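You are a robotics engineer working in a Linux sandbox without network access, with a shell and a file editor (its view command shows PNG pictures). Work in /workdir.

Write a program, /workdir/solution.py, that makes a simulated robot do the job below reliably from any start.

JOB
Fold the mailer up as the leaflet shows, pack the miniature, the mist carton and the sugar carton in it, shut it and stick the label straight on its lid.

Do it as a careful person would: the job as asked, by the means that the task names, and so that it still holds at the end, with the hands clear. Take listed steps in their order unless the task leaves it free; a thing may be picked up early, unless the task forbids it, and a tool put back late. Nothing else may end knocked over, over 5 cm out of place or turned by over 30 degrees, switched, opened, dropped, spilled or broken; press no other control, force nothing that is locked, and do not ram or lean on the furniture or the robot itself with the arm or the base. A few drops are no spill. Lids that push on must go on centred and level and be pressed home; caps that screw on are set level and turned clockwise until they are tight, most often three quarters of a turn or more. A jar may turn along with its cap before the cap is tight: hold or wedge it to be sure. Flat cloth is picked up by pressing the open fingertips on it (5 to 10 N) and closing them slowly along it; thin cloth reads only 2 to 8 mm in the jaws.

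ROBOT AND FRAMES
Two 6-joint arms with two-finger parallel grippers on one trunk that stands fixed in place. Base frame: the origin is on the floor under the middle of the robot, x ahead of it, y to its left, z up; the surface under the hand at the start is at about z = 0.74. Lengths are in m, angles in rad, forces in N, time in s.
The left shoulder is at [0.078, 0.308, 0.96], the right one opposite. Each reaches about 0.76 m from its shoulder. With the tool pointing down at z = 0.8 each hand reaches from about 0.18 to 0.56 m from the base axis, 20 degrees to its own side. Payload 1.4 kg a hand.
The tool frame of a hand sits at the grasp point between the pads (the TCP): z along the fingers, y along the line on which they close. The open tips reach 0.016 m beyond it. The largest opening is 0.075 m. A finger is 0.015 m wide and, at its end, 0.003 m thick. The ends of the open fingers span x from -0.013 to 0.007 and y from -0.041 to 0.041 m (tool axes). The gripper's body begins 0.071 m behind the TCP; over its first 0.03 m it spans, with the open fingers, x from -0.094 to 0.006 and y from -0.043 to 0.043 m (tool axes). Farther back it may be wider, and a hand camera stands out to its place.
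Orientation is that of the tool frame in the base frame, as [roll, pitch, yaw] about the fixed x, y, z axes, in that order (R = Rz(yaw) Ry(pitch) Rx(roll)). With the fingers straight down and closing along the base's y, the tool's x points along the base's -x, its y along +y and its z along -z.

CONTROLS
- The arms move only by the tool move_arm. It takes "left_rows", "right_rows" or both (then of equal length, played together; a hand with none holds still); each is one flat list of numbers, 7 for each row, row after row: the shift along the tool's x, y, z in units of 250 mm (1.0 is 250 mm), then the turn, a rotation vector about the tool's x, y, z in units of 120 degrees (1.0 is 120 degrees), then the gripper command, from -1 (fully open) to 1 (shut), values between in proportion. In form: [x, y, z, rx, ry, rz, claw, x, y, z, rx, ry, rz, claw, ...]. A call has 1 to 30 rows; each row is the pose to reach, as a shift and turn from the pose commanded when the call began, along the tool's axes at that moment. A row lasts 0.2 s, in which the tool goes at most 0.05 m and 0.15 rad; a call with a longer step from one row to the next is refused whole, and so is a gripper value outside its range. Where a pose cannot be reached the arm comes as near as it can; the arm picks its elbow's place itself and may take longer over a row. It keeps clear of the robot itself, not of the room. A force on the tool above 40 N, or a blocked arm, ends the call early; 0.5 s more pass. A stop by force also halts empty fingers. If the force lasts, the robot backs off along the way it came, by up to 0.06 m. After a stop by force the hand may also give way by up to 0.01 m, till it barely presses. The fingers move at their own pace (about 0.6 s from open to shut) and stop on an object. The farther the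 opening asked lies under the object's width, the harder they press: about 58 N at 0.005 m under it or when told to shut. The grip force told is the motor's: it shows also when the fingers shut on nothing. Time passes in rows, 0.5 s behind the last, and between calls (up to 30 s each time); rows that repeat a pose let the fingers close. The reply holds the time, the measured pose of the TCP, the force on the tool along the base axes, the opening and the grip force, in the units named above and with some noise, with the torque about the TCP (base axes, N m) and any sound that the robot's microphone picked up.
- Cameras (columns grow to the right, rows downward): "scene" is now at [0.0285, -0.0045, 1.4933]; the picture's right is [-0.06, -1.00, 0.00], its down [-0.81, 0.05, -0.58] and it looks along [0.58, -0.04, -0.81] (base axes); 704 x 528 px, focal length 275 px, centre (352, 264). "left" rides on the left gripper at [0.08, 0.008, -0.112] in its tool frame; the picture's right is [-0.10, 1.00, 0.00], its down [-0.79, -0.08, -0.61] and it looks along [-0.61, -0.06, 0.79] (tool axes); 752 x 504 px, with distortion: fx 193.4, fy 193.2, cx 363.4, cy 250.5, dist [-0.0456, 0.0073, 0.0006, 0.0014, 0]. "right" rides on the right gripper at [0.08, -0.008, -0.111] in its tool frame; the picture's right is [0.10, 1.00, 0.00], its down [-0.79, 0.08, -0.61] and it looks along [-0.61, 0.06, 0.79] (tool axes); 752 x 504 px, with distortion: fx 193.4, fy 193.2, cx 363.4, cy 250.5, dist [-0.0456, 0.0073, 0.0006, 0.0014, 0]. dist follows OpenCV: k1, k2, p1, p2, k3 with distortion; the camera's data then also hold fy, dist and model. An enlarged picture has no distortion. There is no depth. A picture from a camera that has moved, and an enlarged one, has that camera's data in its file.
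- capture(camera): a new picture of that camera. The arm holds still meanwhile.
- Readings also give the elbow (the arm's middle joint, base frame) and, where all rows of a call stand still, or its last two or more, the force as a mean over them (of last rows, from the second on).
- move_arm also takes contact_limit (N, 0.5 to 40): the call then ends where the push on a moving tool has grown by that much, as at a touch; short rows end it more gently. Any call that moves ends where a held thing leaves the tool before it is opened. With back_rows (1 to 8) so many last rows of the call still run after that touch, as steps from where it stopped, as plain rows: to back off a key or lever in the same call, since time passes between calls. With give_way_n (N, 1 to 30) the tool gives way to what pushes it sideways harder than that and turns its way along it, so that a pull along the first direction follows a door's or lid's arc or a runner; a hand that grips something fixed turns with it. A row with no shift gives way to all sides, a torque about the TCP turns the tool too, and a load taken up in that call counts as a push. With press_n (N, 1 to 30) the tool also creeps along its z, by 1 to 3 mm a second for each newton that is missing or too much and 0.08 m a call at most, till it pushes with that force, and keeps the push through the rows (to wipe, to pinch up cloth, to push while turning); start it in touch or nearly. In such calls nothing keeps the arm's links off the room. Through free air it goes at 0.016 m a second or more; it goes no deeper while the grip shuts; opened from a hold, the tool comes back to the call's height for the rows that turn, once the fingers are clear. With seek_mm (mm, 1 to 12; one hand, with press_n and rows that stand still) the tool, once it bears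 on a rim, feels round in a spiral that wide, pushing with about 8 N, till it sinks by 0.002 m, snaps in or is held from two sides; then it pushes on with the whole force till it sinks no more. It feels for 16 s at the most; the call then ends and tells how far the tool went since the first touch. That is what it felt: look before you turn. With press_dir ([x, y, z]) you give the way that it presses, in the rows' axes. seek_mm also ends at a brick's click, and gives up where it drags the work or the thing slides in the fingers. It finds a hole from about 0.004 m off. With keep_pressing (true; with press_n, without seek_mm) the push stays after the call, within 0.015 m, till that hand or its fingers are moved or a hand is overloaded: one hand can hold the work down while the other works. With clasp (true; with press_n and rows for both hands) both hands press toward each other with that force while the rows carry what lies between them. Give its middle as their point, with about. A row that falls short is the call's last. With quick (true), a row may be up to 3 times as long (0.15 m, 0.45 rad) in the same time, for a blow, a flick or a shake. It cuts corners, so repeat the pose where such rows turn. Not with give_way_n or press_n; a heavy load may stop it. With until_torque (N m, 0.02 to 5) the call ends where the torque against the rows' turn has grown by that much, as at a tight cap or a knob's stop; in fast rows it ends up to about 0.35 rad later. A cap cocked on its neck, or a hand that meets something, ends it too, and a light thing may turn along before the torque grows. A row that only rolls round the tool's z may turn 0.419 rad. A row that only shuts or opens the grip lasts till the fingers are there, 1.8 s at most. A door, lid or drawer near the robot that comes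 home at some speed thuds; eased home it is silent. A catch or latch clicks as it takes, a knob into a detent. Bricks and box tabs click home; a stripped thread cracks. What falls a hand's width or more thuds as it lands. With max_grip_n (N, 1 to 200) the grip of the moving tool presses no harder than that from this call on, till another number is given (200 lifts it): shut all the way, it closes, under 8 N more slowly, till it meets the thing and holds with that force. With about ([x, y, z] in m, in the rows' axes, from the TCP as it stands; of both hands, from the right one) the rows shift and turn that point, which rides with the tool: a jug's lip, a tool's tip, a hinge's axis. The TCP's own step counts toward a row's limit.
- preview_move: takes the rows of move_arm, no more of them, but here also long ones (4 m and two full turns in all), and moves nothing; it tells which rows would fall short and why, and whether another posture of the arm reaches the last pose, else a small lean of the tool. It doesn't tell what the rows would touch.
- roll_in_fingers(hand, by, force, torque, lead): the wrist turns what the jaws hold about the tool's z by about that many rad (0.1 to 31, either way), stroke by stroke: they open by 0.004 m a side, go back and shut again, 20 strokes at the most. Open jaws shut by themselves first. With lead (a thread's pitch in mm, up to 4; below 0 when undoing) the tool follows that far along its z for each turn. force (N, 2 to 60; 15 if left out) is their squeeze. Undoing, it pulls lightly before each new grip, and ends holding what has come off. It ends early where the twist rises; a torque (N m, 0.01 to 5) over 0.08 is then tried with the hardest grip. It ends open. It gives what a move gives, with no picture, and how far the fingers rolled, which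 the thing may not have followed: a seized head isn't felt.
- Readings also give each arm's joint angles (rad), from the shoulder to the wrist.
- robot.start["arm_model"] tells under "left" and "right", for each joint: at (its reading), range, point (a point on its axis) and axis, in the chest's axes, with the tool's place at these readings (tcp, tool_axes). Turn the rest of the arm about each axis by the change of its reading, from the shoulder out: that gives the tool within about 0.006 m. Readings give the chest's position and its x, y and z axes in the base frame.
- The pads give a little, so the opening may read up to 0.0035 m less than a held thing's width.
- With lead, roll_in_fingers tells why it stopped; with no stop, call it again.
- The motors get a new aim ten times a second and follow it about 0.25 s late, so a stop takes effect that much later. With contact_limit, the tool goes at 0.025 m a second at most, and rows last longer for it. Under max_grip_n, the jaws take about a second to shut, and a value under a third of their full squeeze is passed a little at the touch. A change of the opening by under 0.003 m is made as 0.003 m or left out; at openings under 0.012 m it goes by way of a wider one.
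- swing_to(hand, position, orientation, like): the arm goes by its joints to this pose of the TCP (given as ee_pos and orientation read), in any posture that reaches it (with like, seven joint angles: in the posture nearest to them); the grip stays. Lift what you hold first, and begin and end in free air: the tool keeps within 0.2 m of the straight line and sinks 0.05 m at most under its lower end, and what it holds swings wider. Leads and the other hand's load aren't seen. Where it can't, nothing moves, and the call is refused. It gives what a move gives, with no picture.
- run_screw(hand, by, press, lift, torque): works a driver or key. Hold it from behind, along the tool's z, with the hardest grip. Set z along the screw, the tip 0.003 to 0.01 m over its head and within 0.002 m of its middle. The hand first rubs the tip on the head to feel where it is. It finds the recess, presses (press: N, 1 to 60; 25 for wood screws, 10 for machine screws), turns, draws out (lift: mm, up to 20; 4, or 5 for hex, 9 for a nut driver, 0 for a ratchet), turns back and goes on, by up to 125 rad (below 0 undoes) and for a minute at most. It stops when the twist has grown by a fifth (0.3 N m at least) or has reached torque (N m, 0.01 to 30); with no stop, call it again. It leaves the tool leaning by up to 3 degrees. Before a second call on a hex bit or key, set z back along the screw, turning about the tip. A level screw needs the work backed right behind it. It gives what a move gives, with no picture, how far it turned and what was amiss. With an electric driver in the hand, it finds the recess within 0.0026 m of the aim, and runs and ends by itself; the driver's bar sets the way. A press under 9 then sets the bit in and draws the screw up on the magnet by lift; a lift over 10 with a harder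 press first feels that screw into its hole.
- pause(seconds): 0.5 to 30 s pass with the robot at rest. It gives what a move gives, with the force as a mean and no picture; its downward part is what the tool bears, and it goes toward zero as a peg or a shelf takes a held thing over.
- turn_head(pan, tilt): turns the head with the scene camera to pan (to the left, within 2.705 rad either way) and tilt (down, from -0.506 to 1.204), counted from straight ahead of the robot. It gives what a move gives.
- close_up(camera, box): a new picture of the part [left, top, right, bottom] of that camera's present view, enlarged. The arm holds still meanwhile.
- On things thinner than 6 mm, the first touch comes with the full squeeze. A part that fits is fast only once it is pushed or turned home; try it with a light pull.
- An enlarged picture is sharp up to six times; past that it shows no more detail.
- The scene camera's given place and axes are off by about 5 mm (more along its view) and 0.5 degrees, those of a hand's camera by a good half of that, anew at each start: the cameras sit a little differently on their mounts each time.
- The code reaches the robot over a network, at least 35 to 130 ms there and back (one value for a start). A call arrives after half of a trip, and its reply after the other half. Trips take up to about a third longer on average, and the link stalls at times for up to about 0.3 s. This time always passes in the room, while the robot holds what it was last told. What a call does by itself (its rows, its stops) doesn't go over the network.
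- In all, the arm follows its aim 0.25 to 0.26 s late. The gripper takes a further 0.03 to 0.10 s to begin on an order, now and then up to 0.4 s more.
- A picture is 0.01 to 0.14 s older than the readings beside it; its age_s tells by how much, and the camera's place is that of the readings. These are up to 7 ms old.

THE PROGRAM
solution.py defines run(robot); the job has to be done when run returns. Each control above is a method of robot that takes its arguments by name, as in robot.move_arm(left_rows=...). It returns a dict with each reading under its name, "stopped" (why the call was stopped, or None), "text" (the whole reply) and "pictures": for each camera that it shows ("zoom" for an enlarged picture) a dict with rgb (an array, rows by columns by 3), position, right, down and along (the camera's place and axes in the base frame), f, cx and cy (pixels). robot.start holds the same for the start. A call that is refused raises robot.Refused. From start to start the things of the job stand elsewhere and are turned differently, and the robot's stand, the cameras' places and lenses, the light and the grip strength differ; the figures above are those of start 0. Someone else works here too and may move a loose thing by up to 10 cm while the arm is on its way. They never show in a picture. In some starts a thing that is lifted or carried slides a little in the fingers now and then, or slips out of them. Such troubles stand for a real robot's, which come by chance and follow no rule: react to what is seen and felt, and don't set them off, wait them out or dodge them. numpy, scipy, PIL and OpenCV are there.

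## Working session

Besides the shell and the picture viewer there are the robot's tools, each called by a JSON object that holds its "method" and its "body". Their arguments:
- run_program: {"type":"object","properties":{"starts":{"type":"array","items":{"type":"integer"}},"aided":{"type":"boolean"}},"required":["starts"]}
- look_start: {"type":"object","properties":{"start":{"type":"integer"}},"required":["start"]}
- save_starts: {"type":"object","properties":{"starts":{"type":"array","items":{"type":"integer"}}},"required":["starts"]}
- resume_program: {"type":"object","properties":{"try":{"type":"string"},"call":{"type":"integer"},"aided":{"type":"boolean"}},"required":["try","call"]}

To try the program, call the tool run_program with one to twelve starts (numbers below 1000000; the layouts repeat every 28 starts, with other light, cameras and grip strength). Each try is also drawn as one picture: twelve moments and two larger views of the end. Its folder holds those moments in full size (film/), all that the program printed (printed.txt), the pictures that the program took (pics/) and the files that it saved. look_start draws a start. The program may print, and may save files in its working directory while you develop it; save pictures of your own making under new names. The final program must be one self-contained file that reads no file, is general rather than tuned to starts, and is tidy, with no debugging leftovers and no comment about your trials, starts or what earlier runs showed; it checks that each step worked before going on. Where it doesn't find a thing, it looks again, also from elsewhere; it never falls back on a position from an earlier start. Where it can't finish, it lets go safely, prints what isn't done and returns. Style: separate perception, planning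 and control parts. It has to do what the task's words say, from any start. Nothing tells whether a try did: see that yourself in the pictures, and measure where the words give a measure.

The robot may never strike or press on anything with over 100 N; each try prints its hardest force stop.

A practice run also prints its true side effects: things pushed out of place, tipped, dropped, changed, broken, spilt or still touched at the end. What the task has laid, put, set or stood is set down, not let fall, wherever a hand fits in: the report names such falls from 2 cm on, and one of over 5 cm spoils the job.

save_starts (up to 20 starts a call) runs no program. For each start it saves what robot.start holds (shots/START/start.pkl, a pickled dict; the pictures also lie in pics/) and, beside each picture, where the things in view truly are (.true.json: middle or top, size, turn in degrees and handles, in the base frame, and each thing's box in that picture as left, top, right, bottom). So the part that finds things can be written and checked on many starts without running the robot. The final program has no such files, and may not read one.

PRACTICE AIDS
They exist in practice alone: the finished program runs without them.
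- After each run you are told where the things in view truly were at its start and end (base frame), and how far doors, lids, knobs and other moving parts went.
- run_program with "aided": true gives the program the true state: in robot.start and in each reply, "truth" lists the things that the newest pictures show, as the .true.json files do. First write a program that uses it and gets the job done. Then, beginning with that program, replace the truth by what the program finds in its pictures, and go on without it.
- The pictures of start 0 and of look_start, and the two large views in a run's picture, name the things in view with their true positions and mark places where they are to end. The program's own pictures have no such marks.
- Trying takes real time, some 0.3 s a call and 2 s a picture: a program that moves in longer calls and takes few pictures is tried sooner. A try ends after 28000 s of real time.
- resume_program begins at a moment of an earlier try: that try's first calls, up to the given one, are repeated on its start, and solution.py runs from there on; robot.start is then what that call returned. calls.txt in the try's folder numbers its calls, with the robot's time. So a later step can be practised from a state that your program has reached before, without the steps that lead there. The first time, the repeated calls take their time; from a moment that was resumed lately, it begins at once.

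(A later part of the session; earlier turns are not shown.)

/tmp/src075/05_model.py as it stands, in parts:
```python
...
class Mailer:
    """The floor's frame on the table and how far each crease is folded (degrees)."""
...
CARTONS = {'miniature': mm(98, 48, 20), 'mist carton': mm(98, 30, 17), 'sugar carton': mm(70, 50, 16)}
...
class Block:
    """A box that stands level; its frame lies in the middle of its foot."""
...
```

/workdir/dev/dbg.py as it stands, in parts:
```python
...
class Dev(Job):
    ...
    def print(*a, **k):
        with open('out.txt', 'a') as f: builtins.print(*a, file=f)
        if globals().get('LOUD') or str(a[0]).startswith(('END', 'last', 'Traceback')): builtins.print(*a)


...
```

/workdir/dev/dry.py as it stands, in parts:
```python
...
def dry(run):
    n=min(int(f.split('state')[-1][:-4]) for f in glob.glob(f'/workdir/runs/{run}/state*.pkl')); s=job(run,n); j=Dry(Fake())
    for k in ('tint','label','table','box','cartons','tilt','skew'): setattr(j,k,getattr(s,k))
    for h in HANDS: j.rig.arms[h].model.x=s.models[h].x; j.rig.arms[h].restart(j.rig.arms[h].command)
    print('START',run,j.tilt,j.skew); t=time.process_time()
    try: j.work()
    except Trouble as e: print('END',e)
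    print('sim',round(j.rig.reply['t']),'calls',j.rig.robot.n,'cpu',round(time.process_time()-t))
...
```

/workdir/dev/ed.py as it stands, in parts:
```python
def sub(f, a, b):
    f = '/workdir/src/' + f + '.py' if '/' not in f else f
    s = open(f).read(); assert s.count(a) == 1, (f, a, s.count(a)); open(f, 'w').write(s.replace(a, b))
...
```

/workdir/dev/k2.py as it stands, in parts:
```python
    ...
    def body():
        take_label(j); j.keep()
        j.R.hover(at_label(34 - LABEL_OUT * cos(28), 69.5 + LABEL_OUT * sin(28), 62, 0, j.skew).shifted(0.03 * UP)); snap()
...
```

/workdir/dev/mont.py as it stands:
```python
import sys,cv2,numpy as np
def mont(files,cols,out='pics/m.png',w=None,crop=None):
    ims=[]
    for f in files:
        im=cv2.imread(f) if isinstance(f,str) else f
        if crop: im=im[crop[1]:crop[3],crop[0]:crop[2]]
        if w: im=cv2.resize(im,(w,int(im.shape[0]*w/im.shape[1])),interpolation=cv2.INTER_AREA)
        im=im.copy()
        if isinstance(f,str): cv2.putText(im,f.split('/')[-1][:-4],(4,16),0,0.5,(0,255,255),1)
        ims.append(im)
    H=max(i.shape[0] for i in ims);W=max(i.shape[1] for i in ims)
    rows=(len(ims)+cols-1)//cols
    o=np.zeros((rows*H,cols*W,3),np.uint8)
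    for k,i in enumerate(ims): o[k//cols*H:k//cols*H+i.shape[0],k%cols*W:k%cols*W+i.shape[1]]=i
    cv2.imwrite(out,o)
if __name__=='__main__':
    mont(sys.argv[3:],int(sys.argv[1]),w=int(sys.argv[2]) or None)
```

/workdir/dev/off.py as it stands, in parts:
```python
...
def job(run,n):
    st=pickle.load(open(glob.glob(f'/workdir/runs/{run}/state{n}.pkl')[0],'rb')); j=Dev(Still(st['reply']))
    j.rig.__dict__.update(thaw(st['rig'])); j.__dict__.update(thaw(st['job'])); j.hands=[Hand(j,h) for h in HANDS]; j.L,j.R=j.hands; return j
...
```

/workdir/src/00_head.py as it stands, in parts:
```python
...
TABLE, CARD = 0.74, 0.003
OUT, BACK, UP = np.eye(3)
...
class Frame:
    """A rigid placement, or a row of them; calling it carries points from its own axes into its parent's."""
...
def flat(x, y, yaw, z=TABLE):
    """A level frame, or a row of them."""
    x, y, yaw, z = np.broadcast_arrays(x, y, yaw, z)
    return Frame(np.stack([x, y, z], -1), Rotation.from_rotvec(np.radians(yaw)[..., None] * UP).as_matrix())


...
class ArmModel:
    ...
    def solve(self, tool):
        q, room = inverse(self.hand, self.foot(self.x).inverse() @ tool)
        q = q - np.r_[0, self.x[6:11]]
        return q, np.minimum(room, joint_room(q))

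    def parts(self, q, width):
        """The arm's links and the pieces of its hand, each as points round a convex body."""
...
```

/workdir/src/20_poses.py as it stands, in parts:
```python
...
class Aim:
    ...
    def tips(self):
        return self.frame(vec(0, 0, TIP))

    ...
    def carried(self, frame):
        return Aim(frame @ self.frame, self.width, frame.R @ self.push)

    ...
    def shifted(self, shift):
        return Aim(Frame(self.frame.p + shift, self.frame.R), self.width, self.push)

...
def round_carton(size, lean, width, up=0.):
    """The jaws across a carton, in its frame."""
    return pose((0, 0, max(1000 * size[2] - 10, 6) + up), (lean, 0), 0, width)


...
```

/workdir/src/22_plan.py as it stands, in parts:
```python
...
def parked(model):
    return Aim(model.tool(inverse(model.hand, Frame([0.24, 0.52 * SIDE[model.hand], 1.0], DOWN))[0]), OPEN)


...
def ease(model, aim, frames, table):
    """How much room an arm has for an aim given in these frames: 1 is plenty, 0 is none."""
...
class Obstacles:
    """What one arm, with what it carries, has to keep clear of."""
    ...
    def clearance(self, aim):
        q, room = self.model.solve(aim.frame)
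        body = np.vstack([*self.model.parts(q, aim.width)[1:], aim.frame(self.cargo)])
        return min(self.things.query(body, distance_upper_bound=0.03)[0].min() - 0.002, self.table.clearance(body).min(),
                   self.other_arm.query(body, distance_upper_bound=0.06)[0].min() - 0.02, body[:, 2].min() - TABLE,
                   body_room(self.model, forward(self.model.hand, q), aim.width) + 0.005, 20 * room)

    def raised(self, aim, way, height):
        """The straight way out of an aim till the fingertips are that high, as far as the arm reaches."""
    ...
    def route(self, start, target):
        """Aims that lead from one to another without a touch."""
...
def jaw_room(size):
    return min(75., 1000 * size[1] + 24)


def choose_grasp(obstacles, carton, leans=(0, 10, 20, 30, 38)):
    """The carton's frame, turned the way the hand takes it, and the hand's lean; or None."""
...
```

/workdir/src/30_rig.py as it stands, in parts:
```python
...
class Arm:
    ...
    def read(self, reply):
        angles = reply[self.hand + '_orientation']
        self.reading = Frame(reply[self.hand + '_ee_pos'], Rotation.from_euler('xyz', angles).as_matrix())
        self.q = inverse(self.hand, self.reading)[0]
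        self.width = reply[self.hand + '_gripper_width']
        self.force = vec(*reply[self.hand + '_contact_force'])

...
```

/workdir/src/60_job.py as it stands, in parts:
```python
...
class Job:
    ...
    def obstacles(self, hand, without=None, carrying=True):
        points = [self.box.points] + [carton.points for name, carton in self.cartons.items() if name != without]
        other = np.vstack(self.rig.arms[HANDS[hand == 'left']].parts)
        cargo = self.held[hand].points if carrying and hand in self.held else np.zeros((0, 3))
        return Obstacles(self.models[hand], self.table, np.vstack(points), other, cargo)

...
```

```bash
cd /workdir && cat src/22_plan.py src/32_hand.py
```

```text
# ----------------------------------------------------------------------------------------------
# Planning: routes for the hands, places for the mailer and the cartons
# ----------------------------------------------------------------------------------------------

# The balls round a hand that the robot keeps off itself: middle and radius (mm), and whether they move with a finger.
HAND_BALLS = np.array([(1, 0, 6, 28, 1), (-5, 8, -34, 33, 1), (2, 20, -61, 26, 1), (-83, 13, -63, 34, 1),
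                       (-88, 49, -78, 16, 0), (-9, 26, -66, 33, 0), (91, 0, -123, 31, 0), (-46, 0, -185, 44, 0)])
WEIGHT, DRAG = 10., 4.6   # the push of a hand that drags the mailer: down and along, N
PLACES = flat(*np.array(list(product(np.arange(0.34, 0.49, 0.0125), np.arange(-0.16, 0.17, 0.02), range(-130, -55, 10)))).T)


def parked(model):
    return Aim(model.tool(inverse(model.hand, Frame([0.24, 0.52 * SIDE[model.hand], 1.0], DOWN))[0]), OPEN)


def body_room(model, tool, width):
    """How far a hand, as the motors read it, is from where the robot stops it before its platform and the arms' feet."""
    middles = HAND_BALLS[:, :3] / 1000 + np.outer(HAND_BALLS[:, 4], width / 2 * BACK)
    x, y, z = np.moveaxis(tool(np.vstack([middles, middles * (1, -1, 1)])), -1, 0)
    platform = np.hypot(np.maximum(x - 0.145, 0), np.maximum(np.abs(z - 0.826) - 0.025, 0))
    foot = np.hypot(x - 0.078, np.abs(y) - 0.308) - 0.042
    return (np.minimum(platform, foot) - np.tile(HAND_BALLS[:, 3], 2) / 1000).min(-1) - model.shyness


def ease(model, aim, frames, table):
    """How much room an arm has for an aim given in these frames: 1 is plenty, 0 is none."""
    rooms = [model.solve(frames @ aim.frame)[1] / 0.15]
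    if table:
        rooms.append((table.clearance((frames @ aim.frame)(hand_hull(round(aim.width * 500)))).min(-1) - 0.006) / 0.025)
    told = aim.frame
    if aim.push.any():
        usual = flat(0.41, 0., -90.) if frames.p.ndim > 1 else frames
        q = inverse(model.hand, usual @ aim.frame)[0]
        told = usual.inverse() @ forward(model.hand, q + levers(model.hand, q) @ usual.R @ aim.push / STIFFNESS)
        rooms.append(model.solve(frames @ told)[1] / 0.1)
    margin = 0.0003 * np.linalg.norm(aim.push)
    rooms.append((body_room(model, model.foot(model.x).inverse() @ frames @ told, aim.width) - margin) / 0.022)
    return np.minimum(np.min(rooms, 0), 1.)


def thinned(aims):
    """Those of the aims that differ enough from each other."""
    kept, marks = [], np.zeros((0, 12))
    for aim in aims:
        mark = np.r_[aim.frame(0.1 * np.eye(3)).ravel(), 0.003 * aim.push]
        if np.all(np.abs(marks - mark).max(1) > 0.012):
            kept, marks = kept + [aim], np.vstack([marks, mark])
    return kept


class Demands:
    """The room that a step takes: the hands' aims and the mailer's shape, in the mailer's frame."""

    def __init__(self, aims, shape, models, table):
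        self.aims, self.shape, self.models, self.table = {hand: thinned(aims[hand]) for hand in HANDS}, shape, models, table
        self.corners = shape.corners
        low = [aim.frame(np.vstack(hand_pieces(round(aim.width * 500)))) for hand in HANDS for aim in self.aims[hand]]
        points = np.vstack([shape.points, *low])
        self.footprint = np.unique(np.round(points[points[:, 2] < 0.034] * (100, 100, 0)), axis=0) / 100
        self.costs = self.cost(PLACES)

    def cost(self, frames):
        least = np.minimum(self.table.clearance(frames(self.corners)).min(1) / 0.02,
                           self.table.inside(frames(self.shape.outline('floor'))).min(1) / 0.025)
        least = np.minimum(least, 1.)
        for hand in HANDS:
            for aim in self.aims[hand]:
                left = least > -0.5
                if left.any():
                    least[left] = np.minimum(least[left], ease(self.models[hand], aim, frames[left], self.table))
        askew = ((frames.p[:, 0] - 0.41) / 0.15) ** 2 + ((frames.p[:, 0] - 0.41) / 0.09) ** 6 + (wrap(frames.yaw + 90) / 70) ** 2
        return 6 * (1 - np.maximum(least, -0.5)) ** 3 + 20 * (least < 0) + askew


def plan_places(here, demands, reluctance):
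    """A place for the mailer for each of the coming steps: with room to work, and few moves between them."""
    spots = Frame(np.vstack([PLACES.p, [here.p]]), np.concatenate([PLACES.R, [here.R]]))
    ahead = [np.zeros(len(spots.p))]
    for step in demands[::-1]:
        ahead.insert(0, np.r_[step.costs, step.cost(spots[-1:])] + np.minimum(ahead[0], ahead[0].min() + 1.2))
    places = [here]
    for costs in ahead[:-1]:
        way = np.linalg.norm(spots.p - places[-1].p, axis=1) + np.abs(wrap(spots.yaw - places[-1].yaw)) / 400
        places.append(spots[np.argmin(costs + (way > 1e-6) * (reluctance if len(places) == 1 else 1.) + 2 * way)])
    return places[1:]


def slide_path(box, target, table):
    """Frames that take the mailer to a place, clear of what stands on the table and never far over its edge."""
    points = Mailer(Frame(), box.angles).points[::4]
    middle, turn = points.mean(0) * (1, 1, 0), wrap(target.yaw - box.frame.yaw)
    first, last = box.frame(middle), target(middle)
    share = np.linspace(0, 1, 4 + int(abs(turn) / 6 + np.linalg.norm(last - first) / 0.02))
    best = (-np.inf, None)
    for bow in [np.zeros(3), *lattice((-0.1, -0.12, 0), (0.1, 0.12, 0), 0.025)]:
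        for angle in [turn] + [turn - 360 * np.sign(turn)] * int(abs(turn) > 120):
            x, y, _ = (first + share[:, None] * (last - first) + np.minimum(4 * np.minimum(share, 1 - share), 1)[:, None] * bow).T
            path = flat(x, y, box.frame.yaw + share * angle) @ Frame(-middle)
            room = np.minimum(table.clearance(path(points)).min(1), np.minimum(x - table.front, x - 0.25) - 0.04)
            score = np.mean(np.minimum(room, 0.015) + 3 * np.minimum(room, 0)) - 0.02 * np.linalg.norm(bow) - abs(angle) * 1e-5
            best = max(best, (score, path), key=lambda pair: pair[0])
    return best[1]


def stroke_length(model, aim, path, table):
    """For how many frames of a path a hand can keep an aim; the fraction added tells the room that it has to spare."""
    room = np.min([ease(model, aim, path, table), ease(model, aim.shifted(0.025 * UP), path, table),
                   body_room(model, model.foot(model.x).inverse() @ path @ aim.frame, aim.width) / 0.04,
                   table.inside(path(aim.tips[None]))[:, 0] / 0.04], 0)
    count = np.argmin(np.r_[room > np.clip(room[0] - 0.1, 0.25, 0.55), False])
    return count + 0.45 * room[:max(count, 1)].min()


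def slide_grip(obstacles, touches, path):
    """An aim for each hand, in the mailer's frame, with which they can drag it farthest; and how far that is."""
    options, models = {hand: [] for hand in HANDS}, {hand: obstacles[hand].model for hand in HANDS}
    for hand in HANDS:
        for aim in (touch.of(hand) for touch in touches):
            length = stroke_length(models[hand], aim, path, obstacles[hand].table)
            if length >= 2 and obstacles[hand].clearance(aim.carried(path[0]).shifted(0.02 * UP)) > 0.011:
                options[hand].append((length, aim))

    def merit(pair):
        (a, left), (b, right) = pair
        return min(int(a), int(b)) + 6 * (min(a % 1, 0.3) + min(b % 1, 0.3)) + 4 * min(np.linalg.norm(left.tips - right.tips), 0.3)

    for (a, left), (b, right) in sorted(product(*options.values()), key=merit, reverse=True):
        grip, count = {'left': left, 'right': right}, min(int(a), int(b))
        if np.linalg.norm(left.tips - right.tips) > 0.13:
            bodies = ([np.vstack(models[hand].parts(models[hand].solve(path[k] @ aim.frame)[0], aim.width))
                       for hand, aim in grip.items()] for k in (0, count // 2, count - 1))
            if all(cKDTree(one).query(two, distance_upper_bound=0.1)[0].min() > 0.05 for one, two in bodies):
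                return grip, count
    raise Trouble('the hands cannot get at the mailer to move it')


class Obstacles:
    """What one arm, with what it carries, has to keep clear of."""

    def __init__(self, model, table, points, other_arm, cargo=np.zeros((0, 3))):
        self.model, self.table, self.cargo = model, table, cargo
        self.things, self.other_arm = cKDTree(points), cKDTree(other_arm)

    def clearance(self, aim):
        q, room = self.model.solve(aim.frame)
        body = np.vstack([*self.model.parts(q, aim.width)[1:], aim.frame(self.cargo)])
        return min(self.things.query(body, distance_upper_bound=0.03)[0].min() - 0.002, self.table.clearance(body).min(),
                   self.other_arm.query(body, distance_upper_bound=0.06)[0].min() - 0.02, body[:, 2].min() - TABLE,
                   body_room(self.model, forward(self.model.hand, q), aim.width) + 0.005, 20 * room)

    def raised(self, aim, way, height):
        """The straight way out of an aim till the fingertips are that high, as far as the arm reaches."""
        line = [aim]
        for distance in steps(0, max(0., TABLE + height - aim.tips[2]) / max(way[2], 0.5), 0.025):
            if self.model.solve(aim.shifted(distance * way).frame)[1] < 0.04:
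                break
            line.append(aim.shifted(distance * way))
        return line

    def swing(self, first, last):
        """The way between two aims on which the joints turn evenly."""
        a, b = (self.model.solve(aim.frame)[0] for aim in (first, last))
        return [Aim(self.model.tool(a + s * (b - a)), first.width + s * (last.width - first.width))
                for s in steps(0, 1, 0.085 / max(np.abs(b - a).max(), 0.085))]

    def route(self, start, target):
        """Aims that lead from one to another without a touch."""
        ends = [(aim.tips, self.clearance(aim)) for aim in (start, target)]

        def spare(aim):
            return self.clearance(aim) - min(0.022, *(room + 0.25 * np.linalg.norm(aim.tips - tips) - 0.004 for tips, room in ends))

        best = (-0.014, None)
        detours = [[]] + [[Aim(Frame([x, y * SIDE[self.model.hand], z], DOWN), start.width)]
                          for x, y, z in ((0.3, 0.3, 0.93), (0.27, 0.2, 0.97), (0.24, 0.5, 0.97))]
        for detour, height, upright in product(detours, (0, 0.05, 0.09, 0.13, 0.18, 0.24), (True, False)):
            out, into = (self.raised(aim, UP if upright else -aim.frame.R[:, 2], height) for aim in (start, target))
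            stops = [out[-1], *detour, into[-1]]
            path = out[1:] + sum(map(self.swing, stops, stops[1:]), []) + into[-2::-1]
            worst = 0.
            for aim in path:
                worst = min(worst, spare(aim))
                if worst <= best[0]:
                    break
            if worst == 0:
                return path
            best = max(best, (worst, path), key=lambda pair: pair[0])
        if best[1] is None:
            if globals().get('WHY'): WHY(self, start, target)  # DEV
            raise Trouble(f'the {self.model.hand} hand finds no free way')
        return best[1]


def jaw_room(size):
    return min(75., 1000 * size[1] + 24)


def choose_grasp(obstacles, carton, leans=(0, 10, 20, 30, 38)):
    """The carton's frame, turned the way the hand takes it, and the hand's lean; or None."""
    best = (0., None)
    for lean, flip in product(leans, (0, 180)):
        frame = carton.frame @ Frame(R=rz(flip))
        aims = [round_carton(carton.size, lean, jaw_room(carton.size), up) for up in (0, 45)]
        room = min(ease(obstacles.model, aim, frame, obstacles.table) for aim in aims)
        if room > 0.42:
            room = min(room, 0.6, obstacles.clearance(aims[0].carried(frame)) / 0.006)
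            best = max(best, (room - lean / 300, (frame, lean)), key=lambda pair: pair[0])
    return best[1]


def choose_drag(obstacles, carton):
    """A touch on a carton that cannot be taken where it lies, and the shift after which it can; or None."""
    table, model = obstacles.table, obstacles.model
    top = 1000 * carton.frame(carton.size * UP)
    ways = [pose(top, (lean * cos(side), lean * sin(side)), camera) for lean, side, camera in product((15, 35), *[range(0, 360, 45)] * 2)]
    touch = max(ways, key=lambda aim: min(ease(model, aim.shifted(up * UP), Frame(), table) for up in (0, 0.025)))
    gap = min(0.006, obstacles.things.query(carton.points)[0].min() - 0.001)
    for length, heading in product((0.04, 0.07, 0.1, 0.15), range(0, 360, 20)):
        shift = length * vec(cos(heading), sin(heading), 0)
        swept = np.vstack([carton.points + s * shift for s in steps(0, 1.1, 0.2)])
        if min(obstacles.things.query(swept)[0].min() - gap, table.clearance(swept).min(), table.inside(carton.frame.p + shift) - 0.03) > 0:
            if all(choose_grasp(obstacles, Block(Frame(s * shift) @ carton.frame, carton.size)) for s in (0.7, 1)):
                return touch, shift
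    return None


def within_reach(obstacles, carton):
    return bool(choose_grasp(obstacles, carton) or choose_drag(obstacles, carton))


def free_spot(obstacles, carton, lean, busy):
    """Where a carton, held with that lean, can be set down away from the busy part of the table; or None."""
    table, model = obstacles.table, obstacles.model
    spots = flat(*np.array(list(product(np.arange(0.2, 0.6, 0.015), np.arange(0.1, 0.66, 0.015), range(0, 360, 30)))).T)
    outline = lattice(carton.size * (-0.5, -0.5, 0), carton.size * (0.5, 0.5, 0), 0.025)
    spots = spots[np.minimum(table.inside(spots(outline)) - 0.008, table.clearance(spots(outline)) - 0.03).min(1) > 0]
    for aim in (round_carton(carton.size, angle, jaw_room(carton.size), up) for angle in {0, lean} for up in (0, 45)):
        spots = spots[ease(model, aim, spots, table) > 0.6]
    apart = cKDTree(busy[:, :2]).query(spots(outline)[..., :2], distance_upper_bound=0.045)[0].min(1)
    way = np.linalg.norm(spots.p - carton.frame.p, axis=1) + np.abs(wrap(spots.yaw - carton.frame.yaw)) / 2000
    for k in np.argsort(0.04 * way - np.minimum(apart, 0.04))[:40]:
        if apart[k] > 0.02 and obstacles.clearance(round_carton(carton.size, lean, jaw_room(carton.size)).carried(spots[k])) > 0.004:
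            return spots[k]
    return None


class Hand:
    """One hand at work. It takes the right hand's poses in the mailer's frame, or its own in a given frame."""

    def __init__(self, job, name, frame=None):
        self.job, self.name, self.frame, self.rig, self.arm = job, name, frame, job.rig, job.rig.arms[name]

    def within(self, frame):
        return Hand(self.job, self.name, frame)

    def placed(self, aim):
        return aim.carried(self.frame) if self.frame else aim.of(self.name).carried(self.job.box.frame)

    @property
    def side(self):
        """The letter that ends the names of the panels on its side."""
        return self.name[0].upper()

    @property
    def aim(self):
        if self.frame:
            return self.arm.aim.carried(self.frame.inverse())
        return self.arm.aim.carried(self.job.box.frame.inverse()).of(self.name)

    @property
    def clicks(self):
        return self.rig.clicks

    @property
    def lag(self):
        return self.arm.lag

    def holds(self, width):
        """Whether the jaws have stopped on a thing of that width (mm)."""
        return abs(1000 * self.arm.width - width + 1) < 5

    def go(self, *aims, speed=0.12, **options):
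        self.rig.move(speed, options, **{self.name: [self.placed(aim) for aim in aims]})

    def reach(self, aim):
        """Go to an aim in free air by a way that touches nothing."""
        self.rig.move(0.2, **{self.name: self.job.obstacles(self.name).route(self.arm.aim.eased, self.placed(aim))})

    def follow(self, aims, most, speed=0.05):
        """Go from aim to aim against what resists, pushing along the way by up to most (N) harder than planned."""
        extra, last = 0., self.arm.aim
        for aim in map(self.placed, aims):
            way, last = unit(aim.tips - last.tips), aim
            for _ in range(3):
                self.rig.move(speed, **{self.name: [aim.pushing(aim.push + extra * way)]})
                extra = np.clip(extra + 0.8 * self.arm.lacking @ way, -1., most)
                self.job.trace(self, extra, way)  # DEV
                if self.arm.lag @ way < 0.005 or extra == most:
                    break

    def feel(self, touch):
        """Touch the table, and correct the arm's model for the height that the fingertip finds."""
        self.go(touch.shifted(0.005 * UP))
        self.go(touch.pushing(-4 * UP), speed=0.03)
        self.job.note(f'felt {self.arm.lag[2] * 1000:.1f}')
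        self.arm.shift(np.clip(self.arm.lag[2], -0.004, 0.004))
        self.go(touch.shifted(0.003 * UP), speed=0.04)

    def settle(self):
        self.rig.settle(self.name)

    def wait(self, seconds):
        self.rig.take(self.rig.robot.pause(seconds=seconds))

    def park(self):
        rest = parked(self.arm.model)
        if np.linalg.norm(self.arm.aim.tips - rest.tips) > 0.02:
            self.within(Frame()).reach(rest.opened(0) if self.name in self.job.held else rest)

    def hover(self, aim):
        """Reach an aim just short of the mailer, and make sure that it is still there."""
        for _ in range(3):
            self.reach(aim)
            self.job.observe()
            if np.linalg.norm(self.aim.tips - aim.tips) < 0.008:
                return
        raise Trouble('the mailer does not stay in its place')

    def press(self, touch, force):
        """Hold the mailer down."""
        self.hover(touch.shifted(0.02 * UP))
        self.go(touch.shifted(0.008 * UP), touch, touch.pushing(-force * UP), speed=0.04)
        self.rig.brace = self.name

    def lift_off(self):
        self.rig.brace = None
        self.go(self.aim.eased, self.aim.eased.shifted(0.02 * UP), speed=0.06)


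class StandIn(Hand):
    """Notes the aims that a motion asks of a hand instead of taking them."""

    def __init__(self, job, name):
        self.job, self.name, self.rig, self.aims = job, name, self, []

    @property
    def aim(self):
        return self.aims[-1]

    @property
    def clicks(self):
        return len(self.aims)

    def holds(self, width):
        return True

    def go(self, *aims, **options):
        self.aims += aims

    def follow(self, aims, most, speed=None):
        self.aims += aims

    def idle(self, *arguments):
        """Nothing to note."""

    reach = hover = feel = go
    lag = np.zeros(3)
    settle = wait = park = idle


class Rehearsal:
    """Goes through a step's motions without the robot to find the room that they take."""

    def __init__(self, job, step, box):
        self.box, self.skew, self.held = box, job.skew, {}
        hands = [StandIn(self, hand) for hand in HANDS]
        step.motions(*hands)
        self.demands = Demands({hand.name: [aim.of(hand.name) for aim in hand.aims] for hand in hands}, box, job.models, job.table)

    def observe(self, **expected):
        self.box = self.box.folded(**expected)

    def back_angle(self):
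        return self.box.angles['back']

    def lies_flat(self, panel):
        return False

    def label_offset(self, expected):
        return None
    def note(self, *a, **k): pass  # DEV
    def keep(self, *a, **k): pass  # DEV
```

```bash
cd /workdir && cat dev/off.py | head -60; grep -n "WHY" -A8 dev/dbg.py | head -30; sed -n 1,60p src/20_poses.py; grep -n "def round_carton" -A10 src/20_poses.py
```

```text
import sys,os,glob,json,time
for f in sorted(glob.glob('/workdir/src/*.py'))+['/workdir/dev/dbg.py']: exec(compile(open(f).read(),f,'exec'))
sys.path.insert(0,'/workdir/dev')
from mont import mont
def lastrun(): return sorted(glob.glob('/workdir/runs/*'))[-1]
def bgr(v): return cv2.cvtColor(v.rgb,cv2.COLOR_RGB2BGR)
def loadview(png):
    j=json.load(open(png[:-4]+'.json')); j['rgb']=cv2.cvtColor(cv2.imread(png),cv2.COLOR_BGR2RGB); return View(j)
def truth(i):
    T={}
    for c in ['scene','right','left']:
        for t in json.load(open(f'/workdir/shots/{i}/pics/000_{c}.true.json'))['things']: T[t['name']]=t
    return T
def dots(im,uv,col=(0,0,255),r=1):
    for u in np.atleast_2d(uv):
        if np.abs(u).max()<3000: cv2.circle(im,tuple(np.round(u*8).astype(int)),r*8,col,-1,cv2.LINE_AA,3)
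def survey(s):
    D=pickle.load(open(f'/workdir/runs/062_start{s}/survey.pkl','rb')); D['v']={k:View(p) for k,p in D['pics'].items()}
    E=Frame(*D['eye'])
    for k,v in D['v'].items():
        if v.dist is None: v.frame=E@v.frame
    D['B']=Frame(*D['blank']); return D
SV=(0,4,6,11,13,15,16)
def unpack_view(d): return View({**d,'rgb':cv2.imdecode(np.frombuffer(d['png'],np.uint8),1)})
def log(run): return pickle.load(open(glob.glob(f'/workdir/runs/{run}*/log.pkl')[0],'rb'))
class Still:
    Refused=Exception
    def __init__(s,start): s.start=start
def job(run,n):
    st=pickle.load(open(glob.glob(f'/workdir/runs/{run}/state{n}.pkl')[0],'rb')); j=Dev(Still(st['reply']))
    j.rig.__dict__.update(thaw(st['rig'])); j.__dict__.update(thaw(st['job'])); j.hands=[Hand(j,h) for h in HANDS]; j.L,j.R=j.hands; return j
def log(run): return [e for f in sorted(glob.glob(f'/workdir/runs/{run}/log*.pkl')) for e in pickle.load(open(f,'rb'))]
111:def WHY(o, *aims):
112-    for a in aims:
113-        q, room = o.model.solve(a.frame); body = np.vstack([*o.model.parts(q, a.width)[1:], a.frame(o.cargo)])
114-        print('   why', a.tips, 'q', q.round(2), 'room %.2f things %.3f table %.3f other %.3f z %.3f plat %.3f' % (room, o.things.query(body)[0].min(), o.table.clearance(body).min(), o.other_arm.query(body)[0].min(), body[:, 2].min() - TABLE, body_room(o.model, forward(o.model.hand, q), a.width)))
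115-
116-
117-if 'sys' not in globals():
118-    import builtins
119-    def print(*a, **k):


# ----------------------------------------------------------------------------------------------
# Planning: poses. All are written for the right hand in the mailer's frame (mm, degrees); the
# left hand takes their mirror image.
# ----------------------------------------------------------------------------------------------

class Aim:
    """A tool frame to be reached, the jaws' opening there and the force to put on what it touches."""

    def __init__(self, frame, width, push=(0, 0, 0)):
        self.frame, self.width, self.push = frame, width, np.array(push, float)

    @property
    def tips(self):
        return self.frame(vec(0, 0, TIP))

    def toward(self, other, s):
        a, b = self.frame, other.frame
        frame = Frame(a.p + s * (b.p - a.p), a.R @ rotv(s * logv(a.R.T @ b.R)))
        return Aim(frame, self.width + s * (other.width - self.width), self.push + s * (other.push - self.push))

    def carried(self, frame):
        return Aim(frame @ self.frame, self.width, frame.R @ self.push)

    def pushing(self, push):
        return Aim(self.frame, self.width, push)

    def shifted(self, shift):
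        return Aim(Frame(self.frame.p + shift, self.frame.R), self.width, self.push)

    def tilted(self, degrees):
        """Turned about the x axis through the fingertips."""
        return self.carried(Frame(self.tips, rx(degrees)) @ Frame(-self.tips)).pushing(self.push)

    @property
    def eased(self):
        return Aim(self.frame, self.width)

    def opened(self, width):
        return Aim(self.frame, width / 1000, self.push)

    def of(self, hand):
        """The same for either hand: the left one takes the mirror image."""
        if hand == 'right':
            return self
        flip = vec(-1, 1, 1)
        return Aim(Frame(flip * self.frame.p, flip[:, None] * self.frame.R * vec(1, -1, 1)), self.width, flip * self.push)


def steps(first, last, step):
    """Values from behind first up to last, about step apart."""
    return np.linspace(first, last, int(np.ceil(abs(last - first) / step)) + 1)[1:]


def pose(at, lean=(0, 0), camera=90, width=0., push=(0, 0, 0), finger=None):
    """Fingertips at a place, pointing down with a lean (inward, backward).

    camera: where the hand's camera stands, from outward (0) over the front (90) to inward (180).
    finger: if given, the place is that of the fingertip which lies this way."""
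199:def round_carton(size, lean, width, up=0.):
200-    """The jaws across a carton, in its frame."""
201-    return pose((0, 0, max(1000 * size[2] - 10, 6) + up), (lean, 0), 0, width)
202-
203-
204-def at_label(y, z, tilt, width, skew):
205-    """The lower fingertip of the right hand, which comes from the label's free end."""
206-    return pose(vec(0, y, z) + width / 2 * vec(0, cos(tilt), sin(tilt)), (skew, 0), 180, width).tilted(tilt)
207-
208-
209-def on_shut_lid(x, y, up=0., down=0.):
```

```bash
cd /workdir && cat > /tmp/t1.py <<'EOF'
__name__='x'
exec(open('/workdir/dev/dry.py').read())
old=WHY
def WHY(o,start,target):
    old(o,start,target)
    pickle.dump(0,open('/tmp/x.pkl','wb'))
    for up in (UP,-target.frame.R[:,2]):
        for a in o.raised(target,up,0.24):
            q,room=o.model.solve(a.frame); body=np.vstack(o.model.parts(q,a.width)[1:]); d,i=o.things.query(body); k=d.argmin()
            print(a.tips.round(3),round(room,2),round(o.clearance(a),4),body[k].round(3),o.things.data[i[k]].round(3))
        print()
    print(target.frame.R.round(2))
    raise SystemExit
dry('076_start33')
EOF
python3 /tmp/t1.py | cut -c1-200
```

```text
START 076_start33 40 22
   0 places 403,-40,-90:0.0 403,-40,-90:0.0 403,-40,-90:0.0 403,-40,-90:0.0 403,-40,-90:0.0 403,-40,-90:0.7 415,100,-90:0.0 415,100,-90:0.0 415,100,-90:0.0 415,100,-90:0.0 390,-0,-90:0.0 390,-0,-90:0.
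   0 slid 5/5 to [ 0.403 -0.04 ] -90
   5 aside miniature [0.305 0.265 0.74 ] -120
   6 drawn 11/11 to [0.415 0.1  ] -90
   why [0.2308 0.5133 0.9961] q [-0.78  0.16  1.57  1.41  1.57 -0.78] room 0.09 things 0.295 table 0.355 other 0.617 z 0.254 plat 0.143
   why [0.5731 0.1975 0.782 ] q [0.2  1.   1.11 0.84 1.81 1.83] room 0.23 things 0.009 table 0.040 other 0.555 z 0.041 plat 0.355
[0.573 0.198 0.782] 0.23 0.0065 [0.521 0.108 0.917] [0.514 0.109 0.922]
[0.573 0.198 0.807] 0.23 0.0002 [0.522 0.081 0.937] [0.522 0.083 0.938]
[0.573 0.198 0.832] 0.23 0.001 [0.525 0.083 0.949] [0.526 0.083 0.946]
[0.573 0.198 0.856] 0.22 0.002 [0.515 0.176 0.931] [0.519 0.176 0.932]
[0.573 0.198 0.881] 0.17 0.0167 [0.539 0.179 0.944] [0.523 0.171 0.939]
[0.573 0.198 0.906] 0.11 0.0584 [0.543 0.18  0.961] [0.525 0.163 0.944]
[0.573 0.198 0.93 ] 0.05 0.0621 [0.557 0.185 0.964] [0.525 0.163 0.944]

[0.573 0.198 0.782] 0.23 0.0065 [0.521 0.108 0.917] [0.514 0.109 0.922]
[0.569 0.193 0.804] 0.22 0.001 [0.519 0.063 0.932] [0.518 0.065 0.93 ]
[0.565 0.189 0.826] 0.21 0.0009 [0.518 0.091 0.933] [0.518 0.091 0.93 ]
[0.561 0.185 0.848] 0.2 0.0029 [0.52  0.163 0.926] [0.518 0.161 0.93 ]
[0.557 0.181 0.87 ] 0.19 0.0006 [0.521 0.161 0.94 ] [0.522 0.161 0.938]
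[0.552 0.177 0.892] 0.18 0.0027 [0.527 0.161 0.94 ] [0.525 0.163 0.944]
[0.548 0.173 0.914] 0.17 0.0067 [0.532 0.16  0.948] [0.525 0.163 0.944]
[0.544 0.169 0.936] 0.15 0.0116 [0.537 0.16  0.949] [0.526 0.154 0.946]
[0.54  0.165 0.958] 0.08 0.0158 [0.538 0.161 0.957] [0.526 0.154 0.946]

[[ 0.03 -0.98  0.18]
 [-0.98 -0.    0.18]
 [-0.18 -0.18 -0.97]]
```

```bash
cd /workdir && cat > /tmp/t2.py <<'EOF'
exec(open('/workdir/dev/off.py').read())
WHY=None
run='076_start33'
ns=sorted(int(f.split('state')[-1][:-4]) for f in glob.glob(f'/workdir/runs/{run}/state*.pkl'))
j=job(run,ns[8]); print(j.box.frame.p,j.box.frame.yaw,{k:round(v) for k,v in j.box.angles.items()}, {k:(c.frame.p.round(3),round(c.frame.yaw)) for k,c in j.cartons.items()})
j.cartons={}
j.box=Mailer(flat(0.415,0.1,-90.),j.box.angles)
o=j.obstacles('left'); free=Obstacles(o.model,o.table,np.array([[5.,5,5]]),np.array([[5.,5,5]]))
size=CARTONS['mist carton']
def test(c):
    if not choose_grasp(free,c): return ' '
    g=choose_grasp(o,c)
    if not g: return 'g'
    try: p=o.route(parked(o.model),round_carton(size,g[1],jaw_room(size),35).carried(g[0]))
    except Trouble: return 'R'
    m=min(o.clearance(a) for a in p)
    return '.' if m>0.008 else 'c' if m>0.003 else 'C'
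for x in np.arange(0.65,0.39,-0.035):
    print(round(x,3),'|'.join(''.join(test(Block(flat(x,y,float(a)),size)) for a in (0,45,90,135)) for y in np.arange(0.38,0.12,-0.04)),flush=True)
EOF
time python3 /tmp/t2.py | cut -c1-400
```

```text
[0.411 0.091 0.74 ] -92.5 {'front': 90, 'back': 90, 'lid': -24, 'flap': 0, 'front earL': 90, 'back earL': 90, 'outerL': 91, 'topL': 90, 'innerL': 90, 'wingL': 0, 'front earR': 90, 'back earR': 90, 'outerR': 91, 'topR': 90, 'innerR': 90, 'wingR': 0} {'sugar carton': (array([0.411, 0.373, 0.74 ]), 150), 'mist carton': (array([0.545, 0.385, 0.74 ]), 120)}
0.65     |    |    |    |    |    |    
0.615 .   |.   |.   |C   |g   |g   |g   
0.58 .c .|.C .|.g .|.g .|cg .|cg C|Cg C
0.545 ....|.Cc.|.cc.|.CCc|.CCC|CCCC|RgRg
0.51 ....|..C.|....|..CC|CCCC|CCgR|RRgR
0.475 ....|..c.|....|CC.c|CCcg|gCgg|ggCg
0.44 ....|..C.|....|.C..|ggCg|.ggg|gCCg
0.405 ....|....|....|....|gg.g|.ggg|gCCC
real	0m35.739s
user	0m35.875s
sys	0m0.028s
```

```bash
cd /workdir && sed -i 's|m=min(o.clearance(a) for a in p)|m=min(o.things.query(np.vstack(o.model.parts(o.model.solve(a.frame)[0],a.width)[1:]))[0].min()-0.002 for a in p)|' /tmp/t2.py && python3 /tmp/t2.py | tail -8
```

```text
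0.65     |    |    |    |    |    |    
0.615 .   |.   |.   |C   |g   |g   |g   
0.58 .c .|.C .|.g .|.g .|cg .|cg C|Cg C
0.545 ....|.Cc.|.cc.|.CCc|.CCC|CCCC|RgRg
0.51 ....|..C.|....|..CC|CCCC|CCgR|RRgR
0.475 ....|..c.|....|CC.c|CCcg|gCgg|ggCg
0.44 ....|..C.|....|.C..|ggCg|.ggg|gCCg
0.405 ....|....|....|....|gg.g|.ggg|gCCC
```

```bash
cd /workdir && cp -r src /tmp/src_ctx13 && cat dev/ed.py && cat > /tmp/e1.py <<'EOF'
exec(open('/workdir/dev/ed.py').read())
sub('22_plan','''    def raised(self, aim, way, height):''','''    def headroom(self, aim):
        """How far all but the fingertips stay from the things on the straight way down to an aim."""
        body = np.vstack(self.model.parts(self.model.solve(aim.frame)[0], aim.width)[1:])
        body = body[body[:, 2] > TABLE + 0.045]
        return min(self.things.query(body + up * UP, distance_upper_bound=0.03)[0].min() for up in np.arange(0, 0.16, 0.02))

    def raised(self, aim, way, height):''')
sub('22_plan','''        if room > 0.42:
''','''        if room > 0.42 and obstacles.headroom(aims[0].carried(frame)) > HEADROOM:
''')
sub('22_plan','''WEIGHT, DRAG = 10., 4.6 ''','''HEADROOM = 0.015          # between a hand at a carton and the mailer
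WEIGHT, DRAG = 10., 4.6 ''')
sub('22_plan','''    touch = max(ways, key=lambda aim: min(ease(model, aim.shifted(up * UP), Frame(), table) for up in (0, 0.025)))
''','''    touch = max(ways, key=lambda aim: min(
        obstacles.headroom(aim) / 0.04, *(ease(model, aim.shifted(up * UP), Frame(), table) for up in (0, 0.025))))
''')
sub('22_plan','''            if all(choose_grasp(obstacles, Block(Frame(s * shift) @ carton.frame, carton.size)) for s in (0.7, 1)):
''','''            free = all(obstacles.headroom(touch.shifted(s * shift)) > HEADROOM for s in (0, 0.3, 0.6, 1))
            if free and all(choose_grasp(obstacles, Block(Frame(s * shift) @ carton.frame, carton.size)) for s in (0.7, 1)):
''')
sub('22_plan','''    for k in np.argsort(0.04 * way - np.minimum(apart, 0.04))[:40]:
        if apart[k] > 0.02 and obstacles.clearance(round_carton(carton.size, lean, jaw_room(carton.size)).carried(spots[k])) > 0.004:
            return spots[k]
''','''    for k in np.argsort(0.04 * way - np.minimum(apart, 0.04))[:300]:
        aim = round_carton(carton.size, lean, jaw_room(carton.size)).carried(spots[k])
        if apart[k] > 0.02 and obstacles.clearance(aim) > 0.004 and obstacles.headroom(aim) > HEADROOM + 0.012:
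            return spots[k]
''')
EOF
python3 /tmp/e1.py; sed -i "s|if not g: return 'g'|if not g: return 'd' if choose_drag(o,c) else 'X'|" /tmp/t2.py; time python3 /tmp/t2.py | tail -8
```

```text
def sub(f, a, b):
    f = '/workdir/src/' + f + '.py' if '/' not in f else f
    s = open(f).read(); assert s.count(a) == 1, (f, a, s.count(a)); open(f, 'w').write(s.replace(a, b))
def between(f, a, b, new):
    f = '/workdir/src/' + f + '.py' if '/' not in f else f
    s = open(f).read(); i = s.index(a); k = s.index(b, i) if b else len(s); open(f, 'w').write(s[:i] + new + s[k:])
0.65     |    |    |    |    |    |    
0.615 .   |.   |.   |d   |d   |X   |X   
0.58 .d .|.d .|.d .|dd .|dX .|dX d|XX d
0.545 ....|.d..|.d..|.ddd|dddd|dXdd|XXXX
0.51 ....|....|.d.d|dddd|dddd|XXXX|XXXX
0.475 ....|....|d...|dddd|XXXX|XXXX|XXXX
0.44 ....|....|....|ddd.|dddd|XXXX|XXXX
0.405 ....|....|....|....|dd.d|XXXX|XXXX
real	1m7.519s
user	1m6.441s
sys	0m0.057s
```

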